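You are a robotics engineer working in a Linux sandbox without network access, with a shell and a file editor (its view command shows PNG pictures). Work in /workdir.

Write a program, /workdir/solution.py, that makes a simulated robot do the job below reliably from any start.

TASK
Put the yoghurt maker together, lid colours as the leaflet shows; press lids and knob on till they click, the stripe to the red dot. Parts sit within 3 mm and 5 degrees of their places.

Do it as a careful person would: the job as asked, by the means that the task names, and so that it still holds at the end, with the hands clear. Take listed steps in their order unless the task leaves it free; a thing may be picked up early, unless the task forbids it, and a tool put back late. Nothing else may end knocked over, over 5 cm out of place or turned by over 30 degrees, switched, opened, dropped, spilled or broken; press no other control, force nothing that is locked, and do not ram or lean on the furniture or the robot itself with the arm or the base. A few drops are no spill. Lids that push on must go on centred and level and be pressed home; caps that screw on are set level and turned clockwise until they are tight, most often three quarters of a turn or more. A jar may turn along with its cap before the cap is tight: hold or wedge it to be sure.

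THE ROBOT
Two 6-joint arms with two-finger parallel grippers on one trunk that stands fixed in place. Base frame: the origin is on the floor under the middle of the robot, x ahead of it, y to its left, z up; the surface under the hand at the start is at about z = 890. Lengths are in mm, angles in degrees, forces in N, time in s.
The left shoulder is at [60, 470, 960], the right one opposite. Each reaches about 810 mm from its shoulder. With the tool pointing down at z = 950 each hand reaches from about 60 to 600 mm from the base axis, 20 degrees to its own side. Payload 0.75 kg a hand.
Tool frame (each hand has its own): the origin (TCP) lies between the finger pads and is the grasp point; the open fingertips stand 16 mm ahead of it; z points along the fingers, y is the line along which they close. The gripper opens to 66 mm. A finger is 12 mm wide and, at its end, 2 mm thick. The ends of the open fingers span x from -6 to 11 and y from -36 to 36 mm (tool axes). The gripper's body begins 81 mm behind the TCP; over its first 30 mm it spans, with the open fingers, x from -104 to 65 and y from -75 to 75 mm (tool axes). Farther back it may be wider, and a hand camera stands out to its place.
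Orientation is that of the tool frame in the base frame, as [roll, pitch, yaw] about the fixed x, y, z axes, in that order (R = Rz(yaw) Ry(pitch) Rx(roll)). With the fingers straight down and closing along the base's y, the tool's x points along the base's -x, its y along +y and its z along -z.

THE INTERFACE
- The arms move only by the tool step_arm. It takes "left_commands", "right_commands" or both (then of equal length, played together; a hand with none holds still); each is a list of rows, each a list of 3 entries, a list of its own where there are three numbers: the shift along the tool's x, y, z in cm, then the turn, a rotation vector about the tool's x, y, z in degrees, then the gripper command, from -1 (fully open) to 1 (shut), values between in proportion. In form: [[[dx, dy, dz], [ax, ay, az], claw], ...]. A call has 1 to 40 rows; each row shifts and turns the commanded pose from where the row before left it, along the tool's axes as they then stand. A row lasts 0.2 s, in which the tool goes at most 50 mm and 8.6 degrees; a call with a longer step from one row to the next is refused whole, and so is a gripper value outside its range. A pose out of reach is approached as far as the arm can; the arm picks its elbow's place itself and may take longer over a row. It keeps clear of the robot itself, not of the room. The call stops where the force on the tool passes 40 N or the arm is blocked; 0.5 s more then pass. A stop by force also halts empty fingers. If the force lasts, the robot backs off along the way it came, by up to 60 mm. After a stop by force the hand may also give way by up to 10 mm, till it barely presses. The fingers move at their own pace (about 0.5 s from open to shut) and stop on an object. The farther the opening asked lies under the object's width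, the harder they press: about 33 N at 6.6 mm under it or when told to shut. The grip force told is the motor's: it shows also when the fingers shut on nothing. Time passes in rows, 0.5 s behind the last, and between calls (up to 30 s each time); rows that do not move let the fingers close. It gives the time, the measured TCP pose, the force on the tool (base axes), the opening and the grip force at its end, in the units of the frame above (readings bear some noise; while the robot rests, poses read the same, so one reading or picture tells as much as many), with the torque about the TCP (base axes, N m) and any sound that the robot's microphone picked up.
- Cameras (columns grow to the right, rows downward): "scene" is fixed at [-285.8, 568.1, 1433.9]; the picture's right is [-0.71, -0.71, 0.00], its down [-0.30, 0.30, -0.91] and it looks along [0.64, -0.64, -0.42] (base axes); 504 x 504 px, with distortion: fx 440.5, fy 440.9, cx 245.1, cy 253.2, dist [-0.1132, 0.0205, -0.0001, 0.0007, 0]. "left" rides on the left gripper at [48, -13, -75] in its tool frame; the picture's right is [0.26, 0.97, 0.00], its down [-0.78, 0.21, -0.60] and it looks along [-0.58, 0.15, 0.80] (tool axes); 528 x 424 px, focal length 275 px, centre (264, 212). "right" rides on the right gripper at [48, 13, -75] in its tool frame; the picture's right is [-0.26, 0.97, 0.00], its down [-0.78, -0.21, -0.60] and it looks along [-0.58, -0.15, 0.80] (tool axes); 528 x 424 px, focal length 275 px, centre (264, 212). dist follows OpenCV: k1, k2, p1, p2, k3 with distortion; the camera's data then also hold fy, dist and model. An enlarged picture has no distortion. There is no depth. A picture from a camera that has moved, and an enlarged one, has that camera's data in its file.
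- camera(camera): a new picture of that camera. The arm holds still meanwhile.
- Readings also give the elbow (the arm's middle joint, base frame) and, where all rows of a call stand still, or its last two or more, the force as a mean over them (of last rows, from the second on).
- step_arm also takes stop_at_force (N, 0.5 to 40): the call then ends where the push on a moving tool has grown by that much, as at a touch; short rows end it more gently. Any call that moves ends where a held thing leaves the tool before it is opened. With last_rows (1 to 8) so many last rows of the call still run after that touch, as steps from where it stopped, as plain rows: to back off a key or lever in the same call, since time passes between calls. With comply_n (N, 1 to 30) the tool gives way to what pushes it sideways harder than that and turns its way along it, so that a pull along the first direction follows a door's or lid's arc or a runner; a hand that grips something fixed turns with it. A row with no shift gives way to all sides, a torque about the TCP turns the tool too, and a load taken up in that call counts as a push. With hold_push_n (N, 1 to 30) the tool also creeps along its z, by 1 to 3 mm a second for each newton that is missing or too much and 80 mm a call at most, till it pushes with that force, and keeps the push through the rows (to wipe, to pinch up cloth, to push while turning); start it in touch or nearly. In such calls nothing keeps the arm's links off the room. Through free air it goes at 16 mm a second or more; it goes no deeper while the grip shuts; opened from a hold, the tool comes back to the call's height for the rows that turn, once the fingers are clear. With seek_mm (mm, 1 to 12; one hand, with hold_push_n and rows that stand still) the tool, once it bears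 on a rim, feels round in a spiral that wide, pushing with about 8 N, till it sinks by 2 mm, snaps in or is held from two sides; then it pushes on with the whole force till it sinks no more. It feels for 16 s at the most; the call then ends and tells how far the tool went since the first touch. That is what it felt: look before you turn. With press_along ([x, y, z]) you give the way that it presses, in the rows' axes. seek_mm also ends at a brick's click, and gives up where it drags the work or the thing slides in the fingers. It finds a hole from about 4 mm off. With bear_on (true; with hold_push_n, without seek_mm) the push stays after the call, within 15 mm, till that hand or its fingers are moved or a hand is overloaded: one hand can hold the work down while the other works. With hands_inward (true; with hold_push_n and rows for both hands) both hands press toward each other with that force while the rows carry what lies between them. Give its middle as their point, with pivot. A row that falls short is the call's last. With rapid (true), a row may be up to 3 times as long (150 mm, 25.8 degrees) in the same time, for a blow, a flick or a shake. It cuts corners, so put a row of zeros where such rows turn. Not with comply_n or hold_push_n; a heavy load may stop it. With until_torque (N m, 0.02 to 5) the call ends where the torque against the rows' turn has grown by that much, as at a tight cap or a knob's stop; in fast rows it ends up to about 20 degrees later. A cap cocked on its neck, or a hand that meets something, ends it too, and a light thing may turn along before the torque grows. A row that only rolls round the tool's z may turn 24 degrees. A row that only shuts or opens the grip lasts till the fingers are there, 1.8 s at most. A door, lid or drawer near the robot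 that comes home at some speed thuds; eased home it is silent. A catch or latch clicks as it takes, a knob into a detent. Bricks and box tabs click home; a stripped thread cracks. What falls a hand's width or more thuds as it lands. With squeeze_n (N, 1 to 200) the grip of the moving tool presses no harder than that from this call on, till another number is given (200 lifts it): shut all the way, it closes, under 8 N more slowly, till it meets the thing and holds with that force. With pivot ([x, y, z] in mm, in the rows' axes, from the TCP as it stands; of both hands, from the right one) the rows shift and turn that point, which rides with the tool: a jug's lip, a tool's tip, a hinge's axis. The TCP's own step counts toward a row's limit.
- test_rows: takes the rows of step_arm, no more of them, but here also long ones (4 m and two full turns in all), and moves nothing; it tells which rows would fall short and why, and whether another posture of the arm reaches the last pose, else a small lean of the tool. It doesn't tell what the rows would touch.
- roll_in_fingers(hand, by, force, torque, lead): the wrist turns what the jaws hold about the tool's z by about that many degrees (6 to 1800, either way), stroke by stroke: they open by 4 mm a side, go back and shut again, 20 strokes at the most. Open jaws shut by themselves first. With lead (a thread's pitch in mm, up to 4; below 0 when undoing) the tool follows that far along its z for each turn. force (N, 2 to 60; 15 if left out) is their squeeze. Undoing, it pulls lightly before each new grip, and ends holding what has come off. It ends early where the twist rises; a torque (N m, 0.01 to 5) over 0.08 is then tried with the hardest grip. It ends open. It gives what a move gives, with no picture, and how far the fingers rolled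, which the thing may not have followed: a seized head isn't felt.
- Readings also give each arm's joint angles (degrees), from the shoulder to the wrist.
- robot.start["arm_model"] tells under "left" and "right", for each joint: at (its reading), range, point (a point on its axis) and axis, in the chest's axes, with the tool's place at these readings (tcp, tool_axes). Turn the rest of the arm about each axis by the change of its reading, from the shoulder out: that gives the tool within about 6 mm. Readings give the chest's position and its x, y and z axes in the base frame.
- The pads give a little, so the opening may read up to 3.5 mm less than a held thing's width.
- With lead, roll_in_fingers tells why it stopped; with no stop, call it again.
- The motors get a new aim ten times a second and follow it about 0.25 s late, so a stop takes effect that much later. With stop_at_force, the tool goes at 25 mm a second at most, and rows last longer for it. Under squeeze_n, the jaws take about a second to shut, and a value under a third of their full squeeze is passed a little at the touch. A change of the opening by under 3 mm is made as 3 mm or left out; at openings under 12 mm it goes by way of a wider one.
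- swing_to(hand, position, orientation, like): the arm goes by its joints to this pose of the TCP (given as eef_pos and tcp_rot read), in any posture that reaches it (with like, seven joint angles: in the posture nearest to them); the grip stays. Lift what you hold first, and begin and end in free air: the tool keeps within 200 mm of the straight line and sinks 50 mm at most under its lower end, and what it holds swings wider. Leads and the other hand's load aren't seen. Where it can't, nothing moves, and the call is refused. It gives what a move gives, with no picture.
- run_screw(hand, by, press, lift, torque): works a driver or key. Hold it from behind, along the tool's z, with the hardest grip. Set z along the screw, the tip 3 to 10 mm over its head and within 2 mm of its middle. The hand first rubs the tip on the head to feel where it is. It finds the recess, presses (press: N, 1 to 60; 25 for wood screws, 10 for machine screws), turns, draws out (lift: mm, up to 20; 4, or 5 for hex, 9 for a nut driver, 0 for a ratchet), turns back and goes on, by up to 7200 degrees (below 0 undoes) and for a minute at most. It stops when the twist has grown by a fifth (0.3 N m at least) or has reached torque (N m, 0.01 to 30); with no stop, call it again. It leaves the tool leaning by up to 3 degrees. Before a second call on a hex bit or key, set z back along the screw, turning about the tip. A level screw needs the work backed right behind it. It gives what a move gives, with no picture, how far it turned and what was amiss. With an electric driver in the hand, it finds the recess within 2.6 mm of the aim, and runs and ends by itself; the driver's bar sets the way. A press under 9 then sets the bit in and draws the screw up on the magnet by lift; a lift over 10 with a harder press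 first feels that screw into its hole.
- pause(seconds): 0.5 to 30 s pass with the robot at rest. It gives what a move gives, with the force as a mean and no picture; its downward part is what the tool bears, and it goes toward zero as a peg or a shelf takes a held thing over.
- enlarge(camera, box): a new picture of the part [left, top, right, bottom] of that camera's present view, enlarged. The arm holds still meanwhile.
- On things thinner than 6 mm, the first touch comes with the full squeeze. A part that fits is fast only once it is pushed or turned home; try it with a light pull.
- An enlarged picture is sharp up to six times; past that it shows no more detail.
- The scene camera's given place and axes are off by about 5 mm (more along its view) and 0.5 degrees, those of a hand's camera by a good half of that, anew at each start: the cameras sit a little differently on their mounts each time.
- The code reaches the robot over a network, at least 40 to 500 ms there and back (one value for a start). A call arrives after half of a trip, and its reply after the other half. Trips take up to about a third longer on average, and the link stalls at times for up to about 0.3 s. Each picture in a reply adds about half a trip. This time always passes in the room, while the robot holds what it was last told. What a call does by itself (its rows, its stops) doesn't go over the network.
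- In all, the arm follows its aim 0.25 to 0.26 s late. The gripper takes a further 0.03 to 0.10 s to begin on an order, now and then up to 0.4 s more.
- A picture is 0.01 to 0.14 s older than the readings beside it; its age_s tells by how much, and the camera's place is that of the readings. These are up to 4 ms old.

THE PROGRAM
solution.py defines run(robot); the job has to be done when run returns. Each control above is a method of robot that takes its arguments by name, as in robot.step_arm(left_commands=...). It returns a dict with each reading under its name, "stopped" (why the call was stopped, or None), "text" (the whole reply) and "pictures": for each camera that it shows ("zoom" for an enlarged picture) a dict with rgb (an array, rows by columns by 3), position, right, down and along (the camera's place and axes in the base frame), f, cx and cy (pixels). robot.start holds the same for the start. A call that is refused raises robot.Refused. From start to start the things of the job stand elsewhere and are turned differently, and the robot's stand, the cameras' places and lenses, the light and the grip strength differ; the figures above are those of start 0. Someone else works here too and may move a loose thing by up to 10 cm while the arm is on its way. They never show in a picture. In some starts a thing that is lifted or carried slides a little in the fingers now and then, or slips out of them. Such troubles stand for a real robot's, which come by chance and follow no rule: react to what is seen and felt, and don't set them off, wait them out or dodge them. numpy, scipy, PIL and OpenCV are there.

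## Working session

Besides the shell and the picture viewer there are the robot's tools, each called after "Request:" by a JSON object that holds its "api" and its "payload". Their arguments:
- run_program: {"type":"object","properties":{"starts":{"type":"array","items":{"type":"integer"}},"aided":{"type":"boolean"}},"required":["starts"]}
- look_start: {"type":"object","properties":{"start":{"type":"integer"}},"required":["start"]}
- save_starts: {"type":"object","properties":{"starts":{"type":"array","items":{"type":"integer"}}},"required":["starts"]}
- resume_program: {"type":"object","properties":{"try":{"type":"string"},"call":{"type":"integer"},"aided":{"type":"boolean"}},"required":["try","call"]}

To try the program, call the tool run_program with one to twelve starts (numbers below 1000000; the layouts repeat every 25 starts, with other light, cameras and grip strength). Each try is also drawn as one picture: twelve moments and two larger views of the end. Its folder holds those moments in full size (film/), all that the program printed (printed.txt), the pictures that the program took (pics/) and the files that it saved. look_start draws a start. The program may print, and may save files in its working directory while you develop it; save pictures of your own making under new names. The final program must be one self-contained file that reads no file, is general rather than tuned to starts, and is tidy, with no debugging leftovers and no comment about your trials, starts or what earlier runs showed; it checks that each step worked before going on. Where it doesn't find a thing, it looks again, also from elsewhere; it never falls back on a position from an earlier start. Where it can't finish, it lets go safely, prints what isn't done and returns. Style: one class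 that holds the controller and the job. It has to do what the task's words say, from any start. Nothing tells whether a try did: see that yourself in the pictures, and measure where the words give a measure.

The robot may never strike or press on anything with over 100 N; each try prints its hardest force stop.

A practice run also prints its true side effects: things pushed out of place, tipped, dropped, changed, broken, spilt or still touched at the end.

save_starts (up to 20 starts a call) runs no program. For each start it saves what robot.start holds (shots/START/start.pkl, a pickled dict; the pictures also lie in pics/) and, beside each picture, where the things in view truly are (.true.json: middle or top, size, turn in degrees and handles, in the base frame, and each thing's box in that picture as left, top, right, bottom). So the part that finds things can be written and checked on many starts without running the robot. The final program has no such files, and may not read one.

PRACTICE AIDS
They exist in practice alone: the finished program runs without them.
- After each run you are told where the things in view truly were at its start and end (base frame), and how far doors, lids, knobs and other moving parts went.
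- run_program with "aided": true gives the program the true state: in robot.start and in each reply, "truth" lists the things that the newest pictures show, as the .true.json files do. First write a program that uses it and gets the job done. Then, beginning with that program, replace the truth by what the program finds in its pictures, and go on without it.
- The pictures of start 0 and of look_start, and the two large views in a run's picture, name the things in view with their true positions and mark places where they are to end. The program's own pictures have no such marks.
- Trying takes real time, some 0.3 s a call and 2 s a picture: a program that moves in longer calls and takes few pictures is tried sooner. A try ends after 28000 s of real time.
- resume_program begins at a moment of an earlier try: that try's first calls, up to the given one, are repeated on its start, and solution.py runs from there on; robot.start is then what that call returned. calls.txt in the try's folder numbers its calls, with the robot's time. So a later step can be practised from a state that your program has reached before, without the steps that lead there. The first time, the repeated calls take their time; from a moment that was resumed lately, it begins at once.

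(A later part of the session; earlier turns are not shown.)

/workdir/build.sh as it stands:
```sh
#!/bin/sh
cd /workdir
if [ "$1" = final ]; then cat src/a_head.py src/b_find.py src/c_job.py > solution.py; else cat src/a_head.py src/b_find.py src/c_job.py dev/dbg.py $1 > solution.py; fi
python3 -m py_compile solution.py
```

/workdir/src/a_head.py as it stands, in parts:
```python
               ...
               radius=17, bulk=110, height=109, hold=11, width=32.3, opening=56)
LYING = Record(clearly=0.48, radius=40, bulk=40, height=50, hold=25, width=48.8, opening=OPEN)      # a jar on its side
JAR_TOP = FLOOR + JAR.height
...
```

```bash
cd /workdir && sed -n 1,470p src/c_job.py
```

```text
class YoghurtMaker:
    """The controller of both arms and the job. A step that goes wrong raises RuntimeError."""

    def __init__(self, robot):
        self.robot = robot
        self.right, self.left = self.new_arm('right', 1), self.new_arm('left', -1)
        self.contents = [WELL] * len(WELLS)     # the top part in each well
        self.spots = WELLS.copy()               # where in the base each jar stands
        self.plan = None                        # the colour of the lid for each well
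        self.laid = None                        # the lid that lies loose on a jar
        self.last_owner = self.right            # the arm on whose side a lid was last looked for
        self.knob_on = self.cover_on = False
        self.clicked = False                    # whether a click was heard in the present step

    def new_arm(self, name, side):
        start = self.robot.start
        given, chest = start['arm_model'][name], np.array(start['chest position'])
        model = Record(joints=np.array(given['at'])[JOINTS], limits=np.array(given['range'])[JOINTS],
                       points=np.array(given['point'])[JOINTS] + chest, axes=unit(np.array(given['axis'])[JOINTS]),
                       place=given['tcp'] + chest, tool=nearest_rotation(np.array(given['tool_axes']).T))
        arm = Record(name=name, side=side, model=model, shoulder=model.points[1], offsets=np.zeros(6),
                     extra_lag=np.zeros((2, 6)), opening=OPEN, held=None, base=None, sightings=[], lenses=[],
                     parts={}, vacated=[], middle=None, surveys=0, unconfirmed=[], failed_grasps=[])
        self.read(arm, start)
        self.anchor(arm)
        place, axes = arm.command
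        picture = start['pictures'][name]
        arm.mount = arm.lens = (np.array([48.3, 12.8 * side, -74.9]), axes.T @ self.axes_of(picture))
        arm.bias = place + axes @ arm.mount[0] - picture['position']
        return arm

    # Readings and motion. arm.joints are the true angles, arm.aim the commanded readings.

    def read(self, arm, reply):
        axes = Rotation.from_euler('xyz', reply[arm.name + '_tcp_rot'], degrees=True).as_matrix()
        arm.angles, arm.width = reply[arm.name + '_joint angles'], reply[arm.name + '_grip_width']
        place = np.array(reply[arm.name + '_eef_pos'])
        arm.joints = joints_for(arm.model, place, axes, np.array(arm.angles)[JOINTS])[0] + arm.offsets

    def where(self, arm, point=PAD, joints=None):
        """The place of a point of the tool."""
        place, axes, _ = kinematics(arm.model, arm.joints if joints is None else joints)
        return place + axes @ point

    def tool_axes(self, arm):
        return kinematics(arm.model, arm.joints)[1]

    def play(self, arm, aims):
        """Sends the arm through these aims, one for each row."""
        for first in range(0, len(aims), 40):
            rows = []
            for arm.aim in aims[first:first + 40]:
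                # The robot takes two decimals; what is rounded off goes into the next row.
                (place, axes), goal = arm.command, kinematics(arm.model, arm.aim)
                shift, spin = (axes.T @ (goal[0] - place) / 10).round(2), turn_of(axes.T @ goal[1]).round(2)
                arm.command = place + axes @ shift * 10, axes @ turn(spin)
                rows.append([shift.tolist(), spin.tolist(), 1 - 2 * arm.opening / OPEN])
            reply = self.robot.step_arm(**{arm.name + '_commands': rows})
            self.read(arm, reply)
            self.clicked |= any(line.startswith('heard') and ('snap' in line or 'click' in line)
                                for line in reply['text'].splitlines())
            if reply['stopped'] or any('out of reach' in key for key in reply):
                self.anchor(arm)
                raise RuntimeError(f"the {arm.name} arm stopped: {reply['stopped'] or 'out of reach'}")

    def anchor(self, arm):
        """The robot goes on from about where the arm stands, at the start and after a stop."""
        arm.aim = arm.joints - arm.offsets
        arm.command = kinematics(arm.model, arm.aim)[:2]
        arm.command_known = False

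    def take_over(self, arm):
        """In free air: gives the robot the commanded pose outright, so that it is known exactly."""
        place, axes = arm.command
        with suppress(self.robot.Refused):
            reply = self.robot.swing_to(hand=arm.name, position=place.tolist(), like=arm.angles,
                                        orientation=Rotation.from_matrix(axes).as_euler('xyz', degrees=True).tolist())
            self.read(arm, reply)
            arm.command_known = not reply['stopped']

    def lag(self, arm, joints, way):
        """How far the aim must lead each joint to move it that way against friction and weight."""
        stretch = (apart(self.where(arm, PAD, joints), arm.shoulder) - 330) / 360
        forward = np.array([0.13, 0.1 - 0.55 * stretch, 0.0, 0.17, 0.13, 0.17]) + arm.extra_lag[1]
        backward = -np.array([0.12, 1.25 + 1.85 * stretch, 0.84, 0.05, 0.3, 0.1]) + arm.extra_lag[0]
        return np.where(way > 0, forward, np.where(way < 0, backward, (forward + backward) / 2))

    def give(self, arm, joints, force):
        """How far the aims must lead the joints for the tool to exert a force."""
        return kinematics(arm.model, joints)[2][:3].T @ force / 1000 / STIFFNESS

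    def ramp(self, arm, start, end, speed):
        """Aims that lead smoothly from one to another, at up to so many mm a row."""
        poses = [kinematics(arm.model, start + share * (end - start)) for share in np.linspace(0, 1, 7)]
        count = max(max(np.linalg.norm(a[0] - b[0]) / speed, np.linalg.norm(turn_of(a[1].T @ b[1])) / 7.5)
                    for a, b in zip(poses, poses[1:]))
        shares = (1 - np.cos(np.linspace(0, np.pi, int(count * 6 * np.pi / 2) + 2)[1:])) / 2
        return [start + share * (end - start) for share in shares]

    def glide(self, arm, goal, speed=40, free=True, force=np.zeros(3)):
        """Moves the joints straight to the goal. In free air it learns how much they lag."""
        way = goal - arm.joints
        way[np.abs(way) < 0.02] = 0
        start, end = (joints - arm.offsets + self.lag(arm, joints, way) + self.give(arm, joints, force)
                      for joints in (arm.joints, goal))
        self.play(arm, self.ramp(arm, arm.aim, start, 40) + self.ramp(arm, start, end, speed) + [end] * 2)
        if free and arm.command_known:
            surprise = np.clip(arm.aim + arm.offsets - arm.joints - self.lag(arm, arm.joints, way), -0.6, 0.6)
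            arm.extra_lag[(way > 0).astype(int), range(6)] += [0.15, 0.3, 0.2, 0.08, 0.08, 0.08] * surprise * (way != 0)

    def relax(self, arm):
        """Takes the strain out of the joints."""
        self.play(arm, self.ramp(arm, arm.aim, arm.joints - arm.offsets + self.lag(arm, arm.joints, np.zeros(6)), 15))

    def grip(self, arm, opening):
        arm.opening = opening
        self.play(arm, [arm.aim] * 4)

    def posture(self, arm, place, up, point=PAD, azimuth=None):
        """Joint angles that bring a point of the tool to a place, or None beyond easy reach."""
        radial = bearing(place - arm.shoulder)
        azimuth = radial + 12 * arm.side if azimuth is None else azimuth
        axes = attitude(azimuth, up)
        seed = [arm.side * radial, 10, 90, 0, 60, wrap(arm.side * (180 + radial - azimuth))]
        joints, miss = joints_for(arm.model, place - axes @ point, axes, seed)
        inside = (joints - arm.offsets > arm.model.limits[:, 0] + 2) & (joints - arm.offsets < arm.model.limits[:, 1] - 2)
        return joints if miss < 0.5 and joints[2] > 28 and inside.all() else None

    def least_tilt(self, arm, places, most, azimuth=None):
        """The least tilt of the tool at which the arm reaches all these places, or None.

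        The azimuth, if one is given, holds for the first place alone.
        """
        for tilt in range(34, most + 1, 2):
            if all(self.posture(arm, place + 10 * heading(bearing(place - arm.shoulder)), tilted(tilt), PAD,
                                azimuth if place is places[0] else None) is not None for place in places):
                return tilt
        return None

    def swung(self, arm, joints, z, point=PAD):
        """The posture in which the shoulder alone has brought a point of the tool to the level z."""
        for _ in range(4):
            place = self.where(arm, point, joints)
            joints = joints + SHOULDER * np.degrees((place[2] - z) / apart(place, arm.shoulder))
        return joints

    def raised(self, arm, joints, z):
        """The posture straight above or below this one with the pads at the level z."""
        place, axes, _ = kinematics(arm.model, joints)
        result, miss = joints_for(arm.model, place + UP * (z - (place + axes @ PAD)[2]), axes, joints)
        fits = miss < 0.5 and result[2] > 24 and abs(result[5] - arm.offsets[5]) < 173
        return result if fits else self.swung(arm, joints, z)

    def carry_level(self, arm):
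        """The pads' level at which hand and load clear everything; a jar may slide down on the way."""
        if not arm.held:
            return CLEAR + 14
        kind = arm.held.kind
        return CLEAR + max(kind.height - kind.hold + 8 * (kind is JAR), 14)

    def rise(self, arm, z=None):
        z = self.carry_level(arm) if z is None else z
        if self.where(arm)[2] < z - 6:
            self.glide(arm, self.raised(arm, arm.joints, z), 30)
        if not arm.command_known:
            self.take_over(arm)

    def travel(self, arm, goal):
        """Goes to a posture, over everything on the table."""
        if goal is None:
            raise RuntimeError(f'the place is beyond the reach of the {arm.name} arm')
        level, place = self.carry_level(arm), self.where(arm, PAD, goal)
        if apart(place, self.where(arm)) > 20 or abs(goal[5] - arm.joints[5]) > 20:
            self.rise(arm)
            if place[2] < level - 6:
                self.glide(arm, self.raised(arm, goal, level))
        self.glide(arm, goal, 40 if place[2] > level - 6 else 25)

    def hover(self, arm, place, up, height, point=PAD, azimuth=None, tolerance=0.6):
        """Stands so high over a place that the shoulder alone will bring the point down on it."""
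        goal = self.posture(arm, place, up, point, azimuth)
        if goal is None or np.abs(self.swung(arm, arm.joints, place[2], point) - goal).max() > 3:
            self.travel(arm, None if goal is None else self.swung(arm, goal, place[2] + height, point))
        for _ in range(6):
            # The wrist sticks and slips, so the large joints make up for its small errors.
            steady = np.abs(goal - arm.joints)[3:] < 0.9
            joints = np.r_[goal[:3], np.where(steady, arm.joints[3:], goal[3:])]
            landing = self.where(arm, point, self.swung(arm, arm.joints, place[2], point))
            if steady.all() and apart(landing, place) < tolerance:
                break
            for _ in range(3):
                jacobian = kinematics(arm.model, joints)[2][:3, :3]
                joints[:3] += np.degrees(np.linalg.solve(jacobian, place - self.where(arm, point, joints)))
            joints = self.swung(arm, joints, place[2] + height, point)
            if abs(joints[1] - arm.joints[1]) < 0.25:
                joints[1] = arm.joints[1]
            self.glide(arm, joints, 8)

    def lower(self, arm, z, point=PAD, tries=2):
        """Brings a point of the tool down to the level z; tells by how much it stays above it."""
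        for _ in range(tries):
            self.glide(arm, self.swung(arm, arm.joints, z, point), 6, free=False)
            if self.where(arm, point)[2] < z + 1:
                break
        return self.where(arm, point)[2] - z

    def lift(self, arm, by):
        self.glide(arm, self.swung(arm, arm.joints, self.where(arm)[2] + by), 15, free=False)

    def press(self, arm, forces):
        """Presses straight down with each force in turn till something clicks."""
        rest = arm.aim
        with suppress(RuntimeError):
            for force in forces:
                aim = rest + self.give(arm, arm.joints, -force * UP)
                self.play(arm, self.ramp(arm, arm.aim, aim, 8) + [aim] * 2)
                if self.clicked:
                    break
        self.play(arm, self.ramp(arm, arm.aim, rest, 20))

    def outpost(self, arm, azimuth, radius, z, tilt):
        """The posture at a bearing, counted toward the robot's middle, and a distance from the shoulder."""
        return self.posture(arm, at(arm.shoulder + radius * heading(arm.side * azimuth), z), tilted(tilt))

    def park(self, arm):
        goal = self.outpost(arm, 8, 330, CLEAR + 80, 30)
        if np.abs(goal - arm.joints).max() > 4:
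            self.travel(arm, goal)

    # Seeing.

    @staticmethod
    def axes_of(picture):
        return nearest_rotation(np.array([picture['right'], picture['down'], picture['along']]).T)

    def look(self, arm):
        picture = self.robot.camera(camera=arm.name)['pictures'][arm.name]
        axes = self.axes_of(picture) @ arm.mount[1].T
        place = picture['position'] + arm.bias - axes @ arm.mount[0]
        readings = joints_for(arm.model, place, axes, arm.joints - arm.offsets)[0]
        arm.joints = readings + arm.offsets
        view = Record(rgb=picture['rgb'], f=picture['f'], centre=np.array([picture['cx'], picture['cy']]) - 0.5,
                      gradients=gradients(picture['rgb']), readings=readings)
        return self.posed(arm, view)

    def posed(self, arm, view):
        """Gives a view its camera's true pose and masks what the hand and its load hide."""
        place, axes, _ = kinematics(arm.model, view.readings + arm.offsets)
        view.place, view.axes = place + axes @ arm.lens[0], axes @ arm.lens[1]
        hulls = [corners @ axes.T + place for corners in finger_corners(arm.width)]
        view.clear = view.beside_fingers = masked(view, hulls, 4)
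        if arm.held:
            kind, top = arm.held.kind, place + axes @ arm.held.top
            depth = 15 if kind is COVER else kind.height
            body = np.vstack([circle(top, kind.radius, z, 16) for z in (top[2], top[2] - depth)])
            view.clear = masked(view, hulls + [body[:, :3]], 4)
        return view

    def find_lens(self, arm, view):
        """Finds from the open fingers' outline where the camera truly sits on the hand."""
        place, axes = arm.mount
        own = Record(**{**vars(view), 'place': place, 'axes': axes, 'clear': masked(view, [], 0)})
        fit = fit_outline(own, finger_outline(arm.width), place, [3, 3, 3, 0.3, 0.3, 0.3], reach=10)
        if fit.score > 0.6:
            arm.lenses.append(np.r_[place - fit.turn.T @ fit.shift, turn_of(fit.turn.T)])
            lens = np.median(arm.lenses, 0)
            arm.lens = lens[:3], turn(lens[3:]) @ axes

    def fit_base(self, view, base, spread, least=0.45):
        """Fits the base to a view. Gives its place, yaw and axes, or None where it isn't there."""
        outline = base_outline(base, self.contents, view.place)
        fit = fit_outline(view, outline, base.centre, spread)
        if fit.score < least or fit.seen * len(outline) < 25:
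            return None
        axes = fit.turn @ turn([0, 0, base.yaw])
        return Record(centre=base.centre + fit.shift, yaw=bearing(axes[:, 0]), axes=axes, score=fit.score)

    def confirm_base(self, arm, view):
        """The base as this view shows it, or None unless it stands where it was noted."""
        # With the tool upright the arm is far from the postures that it was calibrated in.
        upright = self.tool_axes(arm)[2, 2] < -0.97
        seen = self.fit_base(view, arm.base, [3, 3, 4 * upright, 0, 0, 0.1], 0.3 if self.knob_on else 0.42)
        return seen if seen and apart(seen.centre, arm.base.centre) < (7 if upright else 3.5) else None

    def calibrate(self, arm):
        """Finds the joints' offsets that make all sightings of the base agree and lie level."""
        stands = list({id(s.base): s.base for s in arm.sightings}.values())

        def misses(x):
            first = arm.sightings[0].readings
            drift = self.where(arm, PAD, first + x[:6]) - self.where(arm, PAD, first)
            rows = [x[:6] / 2.5, drift / 8]
            for s in arm.sightings:
                stand = x[6:].reshape(-1, 3)[[b is s.base for b in stands].index(True)]
                place, axes, _ = kinematics(arm.model, s.readings + x[:6])
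                centre = place + axes @ (arm.lens[0] + arm.lens[1] @ s.centre)
                rows += [(centre - at(stand, WELL_TOP)) / 0.5,
                         turn_of(axes @ arm.lens[1] @ s.axes @ turn([0, 0, -stand[2]])) / 0.25]
            return np.concatenate(rows)

        guess = np.concatenate([arm.offsets] + [[*b.centre[:2], b.yaw] for b in stands])
        x = least_squares(misses, guess, loss='soft_l1', f_scale=2.0).x
        arm.joints, arm.offsets = arm.joints + x[:6] - arm.offsets, x[:6]
        for base, stand in zip(stands, x[6:].reshape(-1, 3)):
            base.centre, base.yaw = at(stand, WELL_TOP), stand[2]

    def sight_base(self, arm):
        """Looks for the base from where the arm stands; an empty one also serves to calibrate."""
        view = self.look(arm)
        empty = self.contents[0] is WELL and not arm.held
        if empty and len(arm.lenses) < 5:
            self.find_lens(arm, view)
            self.posed(arm, view)
        rough = len(arm.sightings) < 2
        spread = [10, 10, 15, 5, 5, 5] if rough else [4, 4, 3, 0.7, 0.7, 2] if empty else [4, 4, 0, 0, 0, 2]
        seen = arm.base and self.fit_base(view, arm.base, spread)
        elsewhere = self.fit_base(view, search_base(view, self.contents, arm.base.yaw if arm.base else 0), spread)
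        moved = not seen or not rough and apart(seen.centre, arm.base.centre) > 4
        if elsewhere and (not seen or elsewhere.score > seen.score + 0.08):
            seen, moved = elsewhere, True
        if not seen:
            return False
        # The wells look alike every 60 degrees; the red dot tells where the panel is.
        redness = [redness_of_dot(view, Record(centre=seen.centre, yaw=seen.yaw + 60 * k)) for k in range(6)]
        sixths = 60 * np.argmax(redness) if empty and max(redness) > 0.4 else 0
        if moved or sixths or not empty:
            arm.base = Record(centre=at(seen.centre, WELL_TOP), yaw=wrap(seen.yaw + sixths))
        if empty:
            arm.sightings.append(Record(readings=view.readings, base=arm.base,
                                        centre=view.axes.T @ (seen.centre - view.place),
                                        axes=view.axes.T @ seen.axes @ turn([0, 0, sixths])))
            self.calibrate(arm)
        return True

    def find_base(self, arm):
        """Looks for the base from one place after another."""
        for azimuth, radius, tilt in ((42, 570, 46), (48, 480, 36), (34, 600, 56), (52, 580, 50), (30, 480, 40)):
            self.travel(arm, self.outpost(arm, azimuth, radius, CLEAR + 80, tilt))
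            if self.sight_base(arm):
                return
        raise RuntimeError('the base is not in sight')

    def study_base(self, arm, stations):
        """Looks at the base from nearby. A station is a bearing, a distance, a height and a tilt."""
        for aside, beyond, height, tilt in stations:
            offset = arm.base.centre - arm.shoulder
            azimuth, radius = arm.side * bearing(offset) + aside, np.hypot(*offset[:2]) + beyond
            postures = (self.outpost(arm, azimuth, radius - back, CLEAR + height, tilt) for back in range(0, 300, 15))
            self.travel(arm, next((p for p in postures if p is not None), None))
            if not self.sight_base(arm):
                self.find_base(arm)

    def refind_base(self, arm):
        self.find_base(arm)
        self.study_base(arm, ((0, -20, 60, 35),))

    def read_leaflet(self):
        arm, readings = self.right, []
        for azimuth, radius, tilt in ((20, 520, 75), (29, 520, 75), (12, 520, 75), (24, 560, 80), (38, 540, 78),
                                      (16, 470, 72), (32, 470, 72), (5, 520, 78), (47, 540, 78)):
            self.travel(arm, self.outpost(arm, azimuth, radius, CLEAR + 110, tilt))
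            plan = read_plan(self.robot.enlarge(camera=arm.name, box=[132, 0, 396, 212])['pictures']['zoom']['rgb'])
            if plan in readings:
                readings = [plan]
                break
            readings += [plan] if plan else []
        if len(readings) != 1:
            raise RuntimeError('the leaflet could not be read')
        self.plan = readings[0]

    def survey(self, arm):
        """Notes the loose parts on the arm's side. Each survey looks from somewhat other places."""
        stations = ((32, 340, 35), (6, 330, 35), (4, 470, 38), (28, 480, 38), (22, 580, 46), (4, 630, 52))
        if arm is self.left:
            stations = ((42, 400, 35), (22, 330, 35), (14, 470, 40), (29, 510, 40))
        aside, beyond = ((0, 0), (-9, -40), (8, -20))[arm.surveys % 3]
        arm.surveys += 1
        views = []
        for azimuth, radius, tilt in stations:
            self.travel(arm, self.outpost(arm, azimuth + aside, radius + beyond, CLEAR + 80, tilt))
            views.append(self.look(arm))
        grid = level_grid((295, -680 if arm is self.right else -120), (620, 800))
        from_base = np.linalg.norm(grid - arm.base.centre[:2], axis=2) - BASE_RADIUS

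        def candidates(name, kind, least, others=()):
            z, yaws = TRAY + kind.height, np.zeros(grid.shape[:2])
            if kind is LYING:
                votes, yaws = lying_votes(views, grid, z - JAR.radius)
            else:
                votes = top_votes(views, grid, z, kind)
            for part in arm.unconfirmed:
                votes -= 0.15 * (part.kind is kind) * (np.linalg.norm(grid - part.top[:2], axis=2) < 20)
            tops = [(at(grid[i], z), i) for i in peaks(votes * (from_base > kind.bulk - 10), least, 22)]
            return [Record(name=name, kind=kind, top=top, yaw=yaws[i], well=None, vote=votes[i]) for top, i in tops
                    if all(apart(top, other.top) > 0.7 * (kind.bulk + other.kind.bulk) for other in others)]

        arm.parts = {}
        for lid in candidates(None, LID, 0.55):
            lid.name = lid_colour(views, lid.top)
            arm.parts.setdefault(lid.name, [lid])
        if arm is self.left:
            arm.parts['cover'] = candidates('cover', COVER, 0.5, self.loose(arm))[:1]
        else:
            arm.parts['knob'] = candidates('knob', KNOB, 0.5, self.loose(arm))[:1]
            missing = sum(kind is WELL for kind in self.contents)
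            arm.parts['jar'] = jars = candidates('jar', JAR, 0.25, self.loose(arm))[:missing]
            if len(jars) < missing:
                jars += candidates('jar', LYING, 0.3, self.loose(arm))[:missing - len(jars)]
        if arm.middle is None and self.loose(arm):
            arm.middle = np.mean([part.top for part in self.loose(arm)], 0)

    @staticmethod
    def loose(arm):
        return [part for parts in arm.parts.values() for part in parts]

    def measure(self, view, part, within):
        """Finds a part near its noted place and notes where it is. Tells whether it was found."""
        kind = part.kind
        border = within + 50
        grid = level_grid(part.top[:2] - border, (2 * border, 2 * border))
        near = np.linalg.norm(grid - part.top[:2], axis=2) < within
        if kind is LYING:
            votes, yaws = lying_votes([view], grid, part.top[2] - JAR.radius)
            for i in peaks(votes * near, kind.clearly, 12):
                part.top = at(grid[i], part.top[2])
                part.yaw = mouth_bearing(view, part.top - JAR.radius * UP, yaws[i])
                return True
            return False
        votes = top_votes([view], grid, part.top[2], kind)
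        for i in peaks(votes * near, 0.15, 12)[:3]:
            top = at(grid[i], part.top[2])
            fit = fit_part(view, kind, top, stripe_bearing(view, top) if kind is KNOB else 0, (-4, 0, 4, 8), [3])[0]
            # Glass has faint edges, so for a jar the votes count as well.
            clear = max(fit.score, votes[i] if kind is JAR else 0) > kind.clearly
            if clear and fit.seen > 0.5 and (kind is not LID or lid_colour([view], fit.top) == part.name):
                part.top, part.yaw = fit.top, fit.yaw
                return True
        return False

    @staticmethod
    def holds(arm):
        return arm.held and arm.width > 3

    def measure_load(self, arm, view):
        """Notes where the held part now sits in the fingers; tells how far it has slid sideways."""
        held = arm.held
        place, axes, _ = kinematics(arm.model, arm.joints)
        top = place + axes @ held.top
        fits = fit_part(view, held.kind, top, bearing(-axes[:, 0]), range(-5, 21, 5), (3, 10), view.beside_fingers)
        fits = [fit for fit in fits if fit.score > 0.3 and abs((fit.top - place) @ axes[:, 1]) < 2.5]
        if not self.holds(arm):
            raise RuntimeError('the part has left the fingers')
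        if not fits or abs(arm.width - held.kind.width) > 6:
            self.set_aside(arm)
            raise RuntimeError('the part sat badly in the fingers')
        held.top = axes.T @ (fits[0].top - place)
        self.posed(arm, view)
        return apart(fits[0].top, top)

    # Picking and placing.

    def noted(self, arm, name):
        """The loose parts of that name on the arm's side; it looks again where it knows of none."""
        if not arm.parts.get(name):
            self.survey(arm)
        if not arm.parts.get(name):
            arm.unconfirmed = []
            raise RuntimeError(f'no {name} is in sight')
```

```bash
cd /workdir && sed -n 471,910p src/c_job.py; cat dev/dbg.py
```

```text
        return arm.parts[name]

    def roomiest(self, arm, place, opening, attitudes):
        """Of the attitudes (up, azimuth): the first that gives the hand room at a place, else the best."""
        base = arm.base
        things = [(*base.centre[:2], BASE_RADIUS, WELL_TOP), (*on_base(base, SHAFT, 0)[:2], 52, PANEL)]
        things += [(*on_base(base, xy, 0)[:2], LID.bulk, top_in_base(kind)) for xy, kind in zip(WELLS, self.contents)]
        things += [(*part.top[:2], part.kind.bulk, part.top[2] - 20 * (part.kind is COVER)) for part in self.loose(arm)]
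        things = np.array([thing for thing in things if apart(thing, place) > 15])
        best, most = None, -np.inf
        for up, azimuth in attitudes:
            room = min(least_gap(place + (hand_points(opening) - PAD) @ attitude(azimuth, up).T, things), ROOM)
            room -= 3 * sum(apart(place, spot) < 30 and abs(wrap(azimuth - tried)) < 20
                            for spot, tried in arm.failed_grasps)
            if room > most:
                best, most = (up, azimuth), room
            if room == ROOM:
                break
        if best is None:
            raise RuntimeError(f'the place is beyond the reach of the {arm.name} arm')
        return best

    def grasp(self, arm, part, goal):
        """The hand's upward direction and azimuth for taking a part and bringing it to the goal."""
        place, radial = part.top - part.kind.hold * UP, bearing(part.top - arm.shoulder)
        azimuths = [radial + arm.side * aside for aside in (*range(12, 100, 12), *range(-12, -100, -12))]
        if part.kind is LID and part.well is None:
            # Fingers that close across the tray's corners keep clear of its rim.
            azimuths = [arm.side * azimuth for azimuth in (45, 35, 55, 25, 65)] + azimuths
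        tilts = (self.least_tilt(arm, [place, goal], 44 if part.kind is LID else 62, azimuth) for azimuth in azimuths)
        attitudes = ((tilted(tilt), azimuth) for tilt, azimuth in zip(tilts, azimuths) if tilt is not None)
        return self.roomiest(arm, place, part.kind.opening, attitudes)

    def sight(self, arm, part, up, azimuth, height, within):
        """Goes so high over a part and finds it from there; tells how far it is from its noted place."""
        place = part.top - part.kind.hold * UP
        goal = self.posture(arm, place, up, PAD, azimuth)
        self.travel(arm, None if goal is None else self.swung(arm, goal, place[2] + height))
        if not self.measure(self.look(arm), part, within):
            arm.unconfirmed.append(part)
            arm.parts = {}
            raise RuntimeError('the part is not where it was seen')
        return apart(part.top, place)

    def seize(self, arm, part, up, azimuth):
        """Comes down on a part and shuts the fingers on it."""
        kind = part.kind
        place = part.top - kind.hold * UP
        if arm.opening != kind.opening:
            self.grip(arm, kind.opening)
        self.hover(arm, place, up, kind.hold + 14, PAD, azimuth, 0.5 if kind is KNOB else 1.0)
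        # A fingertip that comes to rest on the tray's rim is still low enough beside a lid.
        above = self.lower(arm, place[2])
        if above < (4 if kind is KNOB or kind is WELL else 6):
            if above > 2:
                self.relax(arm)
            self.grip(arm, 0)
        if abs(arm.width - kind.width) > 3 or arm.opening != 0:
            arm.failed_grasps.append((place, azimuth))
            arm.parts = {}
            raise RuntimeError('the fingers did not shut on the part')

    def pick(self, arm, part, up, azimuth):
        kind = part.kind
        arm.opening = OPEN if kind is KNOB else kind.opening
        if self.sight(arm, part, up, azimuth, 55, 45) > 12:
            raise RuntimeError('the part had moved')
        self.sight(arm, part, up, azimuth, kind.hold + 14, 12)
        self.seize(arm, part, up, azimuth)
        place, axes, _ = kinematics(arm.model, arm.joints)
        if part.top[2] < TRAY + kind.height + 12:
            arm.vacated.append(Record(kind=kind, place=at(part.top, TRAY)))
        self.take_up(arm, part, axes.T @ (part.top - place) * [1, 0, 1], axes[2])

    def take_up(self, arm, part, top, up):
        """Lifts the part in the fingers, whose top and upward direction are given in the tool frame."""
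        arm.held = Record(kind=part.kind, part=part, top=top, up=up)
        for parts in arm.parts.values():
            parts[:] = [other for other in parts if other is not part]
        self.lift(arm, 20)
        self.rise(arm)

    def foot(self, arm):
        """The middle of the held part's underside, in the tool frame."""
        return arm.held.top - arm.held.kind.height * arm.held.up

    def carry_over(self, arm, spot, z, azimuth=None):
        """Brings the load to the base and looks where a spot of the base is; gives that place."""
        place = on_base(arm.base, spot, z)
        radial = bearing(place - arm.shoulder)
        for back, aside in ((10, -30), (0, 30)) if arm.held.kind is KNOB else ((55, 0), (75, 25), (35, -30)):
            station = at(place - back * heading(radial) + aside * heading(radial + 90), self.carry_level(arm) + 5)
            self.travel(arm, self.posture(arm, station, arm.held.up, PAD, azimuth))
            view = self.look(arm)
            self.measure_load(arm, view)
            seen = self.confirm_base(arm, view)
            if seen:
                return on_base(seen, spot, z + seen.centre[2] - WELL_TOP)
        self.refind_base(arm)
        raise RuntimeError('the base had moved')

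    def land(self, arm, place, depth, tolerance, azimuth=None):
        """Lets the load down through a place till it comes down true; tells whether it did."""
        blocked = 0
        for _ in range(7):
            self.hover(arm, place, arm.held.up, 12, self.foot(arm), azimuth, min(0.6, tolerance / 2))
            if self.measure_load(arm, self.look(arm)) < 0.9:
                above = self.lower(arm, place[2] - depth, self.foot(arm))
                if above < 7 and apart(self.where(arm, self.foot(arm)), place) < tolerance:
                    return True
                self.lift(arm, 12 + depth - above)
                blocked += above >= 7
                if blocked == 3:
                    break
        return False

    def release(self, arm):
        """Lets the load go and gives its record."""
        held, arm.held = arm.held, None
        held.part.top = self.where(arm, held.top)
        self.grip(arm, held.kind.opening)
        self.lift(arm, max(25, (held.top - PAD) @ held.up + 8))
        return held.part

    def vacancy(self, arm, kind):
        """Of the free places where such parts stood, the one nearest to the middle of the tray."""
        def rank(spot):
            taken = any(apart(spot.place, part.top) < kind.bulk + part.kind.bulk + 3 for part in self.loose(arm))
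            return taken, spot.kind is KNOB and kind is not KNOB, apart(spot.place, arm.middle)
        fitting = [spot for spot in arm.vacated if (spot.kind is COVER) == (kind is COVER)]
        return min(fitting, key=rank).place

    def set_aside(self, arm, turned=0):
        """Puts the load down on the tray, with the hand turned about so far, to be taken afresh."""
        held, place = arm.held, self.vacancy(arm, arm.held.kind)
        radial = bearing(place - arm.shoulder)
        azimuths = (radial + turned + arm.side * way * aside for aside in range(12, 180, 12) for way in (1, -1))
        attitudes = ((held.up, azimuth) for azimuth in azimuths
                     if self.posture(arm, place, held.up, self.foot(arm), azimuth) is not None)
        _, azimuth = self.roomiest(arm, place + (PAD - self.foot(arm)) @ held.up * UP, held.kind.opening, attitudes)
        self.rise(arm)
        self.hover(arm, place + 6 * UP, held.up, 12, self.foot(arm), azimuth, 1.5)
        self.lower(arm, TRAY, self.foot(arm), 1)
        part = self.release(arm)
        part.top, part.well = at(part.top, TRAY + held.kind.height), None
        arm.parts.setdefault(part.name, []).insert(0, part)

    def turn_up(self, arm, jar):
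        """Stands a lying jar up or, where the hand cannot lean over its mouth, lays it down mouth first."""
        place = jar.top - jar.kind.hold * UP
        arm.opening = OPEN
        for within in (45, 12):
            tilt = self.least_tilt(arm, [place + 50 * UP], 62)
            self.sight(arm, jar, tilted(tilt or 62), None, 50, within)
            place = jar.top - jar.kind.hold * UP
        mouth = heading(jar.yaw)
        choices = [turn(roll * mouth) @ attitude(jar.yaw, tilted(-lean)) * [flip, flip, 1]
                   for lean in (45, 35, 15, -5, -25, -45) for roll in (0, 15, -15, 30, -30) for flip in (1, -1)]
        attitudes = ((axes[2], bearing(axes[:, 0])) for axes in choices
                     if self.posture(arm, place, axes[2], PAD, bearing(axes[:, 0])) is not None)
        up, azimuth = self.roomiest(arm, place, OPEN, attitudes)
        self.seize(arm, jar, up, azimuth)
        mouth = unit(mouth @ attitude(azimuth, up) * [1, 0, 1])
        if mouth[2] < -0.5:
            jar.kind, up = JAR, mouth
        else:
            up = np.sign(mouth[0]) * np.array([mouth[2], 0, -mouth[0]])
        self.take_up(arm, jar, PAD + up * jar.kind.height / 2, up)
        self.set_aside(arm, 180 * (mouth[0] < 0 if jar.kind is JAR else mouth[0] > 0))

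    def inspect(self, arm, part, within):
        """Looks from above for a part in the base; gives its place in the base's axes."""
        self.rise(arm, part.top[2] + 40)
        view = self.look(arm)
        seen = self.confirm_base(arm, view)
        if not seen or not self.measure(view, part, within):
            return None
        return (turn([0, 0, -seen.yaw]) @ (part.top - seen.centre))[:2]

    # The steps of the job.

    def prepare_right(self):
        self.park(self.right)
        self.find_base(self.right)
        self.study_base(self.right, ((0, -20, 20, 35), (5, -60, 30, 24), (-5, 10, 40, 48)))

    def prepare_left(self):
        self.park(self.right)
        self.park(self.left)
        self.find_base(self.left)
        self.study_base(self.left, ((0, -40, 30, 44), (5, -110, 30, 32), (-4, -20, 60, 58)))
        self.survey(self.left)
        self.park(self.left)

    def base_is_near(self):
        centre = self.right.base.centre
        return apart(centre, self.right.shoulder) < 608 and apart(centre, self.left.shoulder) < 708

    def fetch_base(self):
        """Slides the empty base forward, where need be, till the arms reach all of it."""
        arm = self.right
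        if self.base_is_near():
            return
        if arm.held:
            self.set_aside(arm)
        self.study_base(arm, ((0, -20, 20, 35),))
        x, y, _ = arm.base.centre
        goal_y = np.clip(-60, y - 25, y + 25)
        goal_x = min(a.shoulder[0] + np.sqrt(reach ** 2 - (goal_y - a.shoulder[1]) ** 2)
                     for a, reach in ((arm, 590), (self.left, 690)))
        goal = at((min(x, goal_x), goal_y), WELL_TOP)
        ring = Record(kind=WELL, top=arm.base.centre)
        tilt = self.least_tilt(arm, [ring.top], 46)
        if tilt is None:
            raise RuntimeError('the base is out of reach')
        azimuth = max(bearing(place - arm.shoulder) for place in (ring.top, goal, at((x, goal_y), 0))) + 12
        for height in (55, 18):
            self.sight(arm, ring, tilted(tilt), azimuth, height, 8)
        self.seize(arm, ring, tilted(tilt), azimuth)
        z = self.where(arm)[2]
        for stop in (at((x - min(20, x - goal[0]), goal_y), z), at(goal, z)):
            pull = 12 * unit(at(stop - self.where(arm), 0))
            self.glide(arm, self.posture(arm, stop, tilted(tilt), PAD, azimuth), 10, free=False, force=pull)
            self.relax(arm)
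        arm.base = Record(centre=at(self.where(arm), WELL_TOP), yaw=arm.base.yaw)
        self.grip(arm, OPEN)
        self.lift(arm, 25)
        self.study_base(arm, ((0, -20, 20, 35), (-4, 10, 40, 46)))
        if not self.base_is_near():
            raise RuntimeError('the base is still too far away')

    def seat_jar(self, well):
        arm = self.right
        if self.contents[0] is WELL:
            self.fetch_base()
        if not arm.held:
            jar = min(self.noted(arm, 'jar'), key=lambda part: (part.kind is LYING, apart(part.top, arm.shoulder)))
            for _ in range(4):
                if jar.kind is LYING:
                    self.turn_up(arm, jar)
            if jar.kind is LYING:
                raise RuntimeError('the jar still lies on its side')
            self.pick(arm, jar, *self.grasp(arm, jar, on_base(arm.base, WELLS[well], JAR_TOP + 15)))
        if not self.land(arm, self.carry_over(arm, WELLS[well], FLOOR + 7), 11, 3.0):
            self.set_aside(arm)
            raise RuntimeError('the jar did not go into its well')
        jar = self.release(arm)
        self.contents[well] = JAR
        spot = self.inspect(arm, jar, 15)
        if spot is None or apart(spot, WELLS[well]) > 3 or jar.top[2] > JAR_TOP + 5:
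            self.contents[well] = WELL
            self.pick(arm, jar, self.tool_axes(arm)[2], bearing(self.tool_axes(arm)[:, 0]))
            self.set_aside(arm)
            raise RuntimeError('the jar did not sit in its well')
        self.spots[well] = spot

    def owner(self, colour):
        """The arm that holds a lid or has it on its side. They look again where neither knows of it."""
        arms = (self.right, self.left)
        for surveyor in [None] + sorted(arms, key=lambda arm: arm is not self.last_owner):
            if surveyor:
                self.park(self.other(surveyor))
                self.survey(surveyor)
            for arm in arms:
                if arm.held or arm.parts.get(colour):
                    self.last_owner = arm
                    return arm
        raise RuntimeError('the lid is not in sight')

    def other(self, arm):
        return self.left if arm is self.right else self.right

    def lay_lid(self, arm, colour, well):
        """Lays a lid loosely on a jar and leaves it to the right arm."""
        if not arm.held:
            lid = self.laid or arm.parts[colour][0]
            self.pick(arm, lid, *self.grasp(arm, lid, on_base(arm.base, WELLS[well], JAR_TOP + 20)))
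            self.laid = None
        if not self.land(arm, self.carry_over(arm, self.spots[well], JAR_TOP), 1, 1.0):
            raise RuntimeError('the lid did not come down on the middle of its jar')
        self.laid = self.release(arm)
        self.laid.well, self.laid.pressed, self.laid.unseen = well, False, False

    def hand_over(self, colour, well):
        """The left arm lays a lid on its jar, or on a nearer open one for the right arm to take."""
        left = self.left
        self.park(self.right)
        tops = [on_base(left.base, xy, JAR_TOP + 20) for xy in WELLS]
        if self.least_tilt(left, [tops[well]], 40) is None:
            well = min((i for i, kind in enumerate(self.contents) if kind is JAR),
                       key=lambda i: apart(tops[i], left.shoulder))
        self.lay_lid(left, colour, well)

    def check_lid(self):
        """Looks at the lid that lies loose on a jar; one that lies askew is set aside."""
        arm, lid = self.right, self.laid
        self.park(self.left)
        lid.top = on_base(arm.base, self.spots[lid.well], LID_TOP)
        up, azimuth = self.grasp(arm, lid, lid.top + 20 * UP)
        self.hover(arm, lid.top, up, 40, PAD, azimuth, 10)
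        spot = self.inspect(arm, lid, 25)
        if spot is None:
            self.refind_base(arm)
            if lid.unseen:
                self.laid = None
            lid.unseen = True
            raise RuntimeError('the lid is not seen on its jar')
        if lid.pressed or apart(spot, self.spots[lid.well]) + max(lid.top[2] - LID_TOP + 1, 0) > 5:
            self.pick(arm, lid, up, azimuth)
            self.laid = None
            self.set_aside(arm)
            raise RuntimeError('the lid lay askew')
        return up

    def fit_lid(self, well):
        right, colour = self.right, self.plan[well]
        if not self.laid and self.owner(colour) is self.left:
            self.hand_over(colour, well)
        if self.laid and self.laid.well != well:
            self.check_lid()
        if not self.laid or self.laid.well != well:
            self.park(self.left)
            self.lay_lid(right, colour, well)
        if not self.clicked:
            up = self.check_lid()
            self.grip(right, 0)
            self.hover(right, self.laid.top, up, 12, TIP, tolerance=1.0)
            self.lower(right, LID_TOP - 2, TIP, 1)
            self.laid.pressed = True
            self.press(right, (20, 26))
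            self.lift(right, 30)
            self.grip(right, OPEN)
        if not self.clicked:
            raise RuntimeError('the lid did not click')
        self.contents[well], self.laid = LID, None

    def fit_knob(self):
        arm = self.right
        self.park(self.left)
        if not arm.held:
            knob = self.noted(arm, 'knob')[0]
            self.sight(arm, knob, tilted(34), None, 60, 45)
            # The camera's side of the hand goes over the end of the bar that has no stripe.
            radial = bearing(knob.top - arm.shoulder)
            self.pick(arm, knob, tilted(0), radial + 180 + np.clip(wrap(knob.yaw - radial), -168, 168))
        azimuth = arm.base.yaw + 180
        entry = self.carry_over(arm, SHAFT, PANEL + 8, azimuth)
        # Close over the shaft the knob hides it, but the lettering round it stays in sight.
        from_afar = self.look(arm)
        self.hover(arm, entry, arm.held.up, 12, self.foot(arm), azimuth)
        entry += drift_of_print(from_afar, self.look(arm), entry - 8 * UP, arm.base.yaw)
        for aside in ((0, 0), (1.5, 0), (-1.5, 0), (0, 1.5), (0, -1.5)):
            if self.land(arm, entry + at(aside, 0), 3, 0.9, azimuth):
                self.press(arm, (18, 26))
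                if self.clicked:
                    break
                self.lift(arm, 14)
        else:
            self.set_aside(arm)
            raise RuntimeError('the knob did not click')
        self.knob_on = True
        self.inspect(arm, self.release(arm), 15)

    def fit_cover(self):
        arm = self.left
        self.park(self.right)
        if not arm.held:
            cover = self.noted(arm, 'cover')[0]
            self.pick(arm, cover, *self.grasp(arm, cover, at(arm.base.centre, CLEAR + COVER.height - COVER.hold)))
        if not self.land(arm, self.carry_over(arm, WELLS[0], FLOOR + 8), 9, 3.0):
            raise RuntimeError('the cover did not go down')
        cover = self.release(arm)
        spot = self.inspect(arm, cover, 20)
        if spot is None or apart(spot, WELLS[0]) > 3.5:
            arm.parts['cover'] = [cover]
            raise RuntimeError('the cover does not sit on the base')
        self.cover_on = True

    def recover(self):
        """After a setback: opens hands that hold nothing and lifts them clear."""
        for arm in (self.right, self.left):
            if arm.held and not self.holds(arm):
                arm.held, arm.parts = None, {}
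            if not arm.held and arm.opening == 0:
                self.relax(arm)
                self.grip(arm, OPEN)
            self.rise(arm)
            if not arm.held and arm.opening != OPEN:
                self.grip(arm, OPEN)

    def attempt(self, what, step, *arguments):
        """Does a step, and does it again after a setback."""
        self.clicked = False
        for _ in range(8):
            try:
                return step(*arguments)
            except RuntimeError as setback:
                print(f'{what}: {setback}')
                with suppress(RuntimeError):
                    self.recover()
        raise RuntimeError(f'gave up on {what}')

    def far_first(self, arm):
        """The wells in the order of work: the middle one, then the others toward the arm."""
        return [0] + sorted(range(1, 7), key=lambda i: -apart(on_base(arm.base, WELLS[i], 0), arm.shoulder))

    def assemble(self):
        self.attempt('finding the base', self.prepare_right)
        self.attempt('drawing the base near', self.fetch_base)
        self.attempt('finding the base', self.prepare_left)
        self.attempt('reading the leaflet', self.read_leaflet)
        for well in self.far_first(self.right):
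            self.attempt(f'jar {well}', self.seat_jar, well)
        for well in self.far_first(self.left):
            self.attempt(f'the {self.plan[well]} lid', self.fit_lid, well)
        self.attempt('the knob', self.fit_knob)
        self.attempt('the cover', self.fit_cover)

    def undone(self):
        jars, lids = (sum(kind is top for kind in self.contents) for top in (WELL, JAR))
        missing = {f'{jars} of the jars': jars, f'{jars + lids} of the lids': jars + lids,
                   'the knob': not self.knob_on, 'the cover': not self.cover_on}
        return [what for what, count in missing.items() if count]

    def work(self):
        """Does the job; in any case it ends with empty hands that stand clear."""
        try:
            self.assemble()
        except (RuntimeError, self.robot.Refused) as failure:
            print(failure)
        for arm in (self.right, self.left):
            with suppress(RuntimeError, self.robot.Refused):
                if arm.held:
                    self.set_aside(arm)
                self.park(arm)
        print('Not fitted: ' + ', '.join(self.undone()) if self.undone() else 'The yoghurt maker is put together.')


def run(robot):
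    YoghurtMaker(robot).work()


import pickle, time, traceback
np.set_printoptions(linewidth=250, suppress=True, precision=2)
LOG=open('log.txt','w'); VIEWS=[]; MOVES=[]; TRUTH=[None]; CALLS=[0]; CLOCK=[0]; KNOWN={}
def say(*a): print('[%d %.0f]'%(CALLS[0],CLOCK[0]),*a,file=LOG,flush=True)
class Spy:
    def __init__(s,r): s._r=r; s.start=r.start; s.Refused=r.Refused; s.last=None; t=r.start.get('truth') or []; [KNOWN.setdefault(x['name'],[]).append(np.array(x['centre'])) for x in (t['things'] if isinstance(t,dict) else t)]
    def __getattr__(s,n):
        def f(**k):
            r=getattr(s._r,n)(**k); CALLS[0]+=1; CLOCK[0]=r.get('clock',CLOCK[0])
            if 'right_eef_pos' in r: s.last=r
            if r.get('truth') is not None: TRUTH[0]=r['truth']['things'] if isinstance(r['truth'],dict) else r['truth']
            if r.get('truth') is not None:
                for t in TRUTH[0]:
                    o=KNOWN.setdefault(t['name'],[])
                    if not any(np.linalg.norm(np.array(t['centre'])-c)<8 for c in o):
                        if CALLS[0]>1 and t['foot_top_z'][0]<900 and (len(o)>=(7 if t['name']=='yoghurt jar' else 1)): say('  #NEWPLACE',t['name'],t['centre'],t['yaw'],t['tilt'])
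                        o.append(np.array(t['centre']))
            ex=[l for l in r['text'].split('\n') if l and not l.startswith(('left_','right_','chest','clock')) and 'joints allow' not in l] if n not in('camera','enlarge') else []
            if ex: say('  TEXT',n,ex)
            return r
        return f
def tnear(name,p):
    T=[t for t in TRUTH[0] or [] if name in t['name']]
    if not T: return ''
    t=min(T,key=lambda t:apart(t['centre'],p)); return 'TRUE %s %s yaw %s tilt %s z %s'%(t['name'][-9:],t['centre'][:2],t['yaw'],t['tilt'],t['foot_top_z'])
KN={id(LYING):'yoghurt jar',id(JAR):'yoghurt jar',id(LID):'lid',id(KNOB):'knob',id(COVER):'cover',id(WELL):'base'}
FITS=[]
_fo=fit_outline
def fit_outline(view,outline,*a,**k):
    f=_fo(view,outline,*a,**k); FITS.append(f)
    if hasattr(view,'fits'): view.fits.append((((outline[:,:3]-a[0])@f.turn.T+a[0]+f.shift).astype(np.float32),f.score,view.place.copy(),view.axes.copy()))
    return f
def fits():
    s=' '.join('%.2f'%f.score for f in FITS); FITS.clear(); return s
_dp=drift_of_print
def drift_of_print(*a):
    r=_dp(*a); say(' drift',r); return r
class Debug(YoghurtMaker):
    def look(s,arm):
        v=super().look(arm); v.fits=[]; v.call=CALLS[0]; v.side=arm.name; v.truth=TRUTH[0]; v.width=arm.width; VIEWS.append(v)
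        if len(VIEWS)>8:
            o=VIEWS[-9]
            for k in('gradients','clear','beside_fingers','rgb'): vars(o).pop(k,None)
        if FITS: say('   fits',fits())
        return v
    def glide(s,arm,goal,speed=40,free=True,force=np.zeros(3)):
        q0=arm.joints.copy(); ex=arm.extra_lag.copy(); super().glide(arm,goal,speed,free,force)
        MOVES.append(dict(call=CALLS[0],side=arm.name,q0=q0,goal=goal,q=arm.joints.copy(),aim=arm.aim+arm.offsets,free=free,ex=ex,held=bool(arm.held),p=s.where(arm),pg=s.where(arm,PAD,goal),sh=arm.shoulder,F=s.robot.last[arm.name+'_ft_force']))
    def hover(s,arm,place,up,height,point=PAD,azimuth=None,tolerance=0.6):
        c=CALLS[0]; super().hover(arm,place,up,height,point,azimuth,tolerance)
        say(' hover',place,'calls',CALLS[0]-c,'miss',(s.where(arm,point,s.swung(arm,arm.joints,place[2],point))-place)[:2],'h %.1f'%(s.where(arm,point)[2]-place[2]),'tilt %.0f'%np.degrees(np.arccos(-up[2])),fits())
        s.place=place
    def lower(s,arm,z,point=PAD,tries=2):
        c=CALLS[0]; r=super().lower(arm,z,point,tries); say(' lower',arm.name,KN[id(arm.held.kind)].split()[-1] if arm.held else 'none','calls',CALLS[0]-c,'above %.1f'%r,'miss',(s.where(arm,point)-s.place)[:2],'F',s.robot.last[arm.name+'_ft_force']); return r
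    def press(s,arm,forces):
        p=s.where(arm,TIP); pl=s.play
        def play(a,aims,**k): pl(a,aims,**k); say('  press moved',s.where(arm,TIP)-p,'F',s.robot.last[arm.name+'_ft_force'],s.clicked)
        s.play=play
        try: super().press(arm,forces)
        finally: del s.play
    def grip(s,arm,opening):
        p=s.where(arm); super().grip(arm,opening)
        if opening==0: say(' grip',arm.width,'moved',s.where(arm)-p)
    def measure(s,view,part,within):
        t=part.top.copy(); r=super().measure(view,part,within); say(' measure',KN[id(part.kind)],'LYING %.0f'%part.yaw if part.kind is LYING else '',r,part.top,'d',part.top-t,fits(),tnear(KN[id(part.kind)],part.top)); return r
    def measure_load(s,arm,view):
        t=arm.held.top.copy()
        try: return super().measure_load(arm,view)
        finally: p=s.where(arm,arm.held.top); say(' load',arm.held.top,'d',arm.held.top-t,'at',p,fits(),tnear(KN[id(arm.held.kind)],p))
    def land(s,arm,place,depth,tolerance,azimuth=None):
        c=CALLS[0]; r=super().land(arm,place,depth,tolerance,azimuth); say(' land',KN[id(arm.held.kind)],r,'calls',CALLS[0]-c); return r
    def fit_base(s,view,base,*a):
        r=s.seen=super().fit_base(view,base,*a); tb=[t for t in TRUTH[0] or [] if 'base' in t['name']]
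        say(' base',r and (r.centre,round(r.yaw,1),turn_of(r.axes)[:2]),fits(),*[('TRUE',t['centre'][:2]+30*heading(t['yaw']+90)[:2],t['yaw']+90) for t in tb]); return r
    def release(s,arm):
        say(' release foot',s.where(arm,s.foot(arm))); return super().release(arm)
    def inspect(s,arm,part,within):
        r=super().inspect(arm,part,within); say(' spot',r,getattr(part,'yaw',0)-arm.base.yaw); return r
    def calibrate(s,arm):
        super().calibrate(arm); say(' calib',arm.offsets,arm.base.centre,'lens',arm.lens[0]-arm.mount[0])
    def survey(s,arm):
        super().survey(arm); say('survey',arm.name,{k:[(*p.top[:2].astype(int).tolist(),round(float(p.vote),2),*['L'][:p.kind is LYING]) for p in v] for k,v in arm.parts.items()})
    def roomiest(s,arm,place,opening,attitudes):
        n=[0]
        def cnt():
            for a in attitudes: n[0]+=1; yield a
        up,az=super().roomiest(arm,place,opening,cnt())
        if n[0]>1 or up[0]<0.5: say(' roomiest tried',n[0],'up',up,'az-radial %.0f'%wrap(az-bearing(place-arm.shoulder)))
        return up,az
    def attempt(s,what,step,*a):
        say('==',what); return super().attempt(what,step,*a)
    def recover(s):
        say('!! SETBACK',traceback.format_exc().strip().split('\n')[-1]); super().recover()
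def run(robot):
    job=Debug(Spy(robot)); t=time.process_time()
    try: job.work()
    finally:
        for v in VIEWS:
            for k in('gradients','clear','beside_fingers','rgb'): vars(v).pop(k,None)
        pickle.dump(dict(views=VIEWS,moves=MOVES,arms=[job.right,job.left]),open('dump.pkl','wb')); say('end cpu',time.process_time()-t,job.plan)
```

```bash
cd /workdir && sed -i 's/LYING = Record(clearly=0.48/LYING = Record(clearly=0.45/' src/a_head.py && ./build.sh && cat tools/lg.sh && ls runs | tail -8
```

```text
#!/bin/sh
# lg.sh RUN from to
awk -v a=$2 -v b=$3 '{split(substr($1,2),x," "); c=x[1]+0; if(c>=a&&c<=b) print}' /workdir/runs/$1/log.txt | sed -E 's/\(([0-9.]+)\/[0-9.]+ \[[^]]*\]\)/\1/g; s/array//g; s/yoghurt |ghurt //g; s/; the commanded.*//; s/ +/ /g' | cut -c1-${4:-170}
028_start7
028_start8
029_start1
030_start1
030_start3
031_start10
031_start2
031_start5
```

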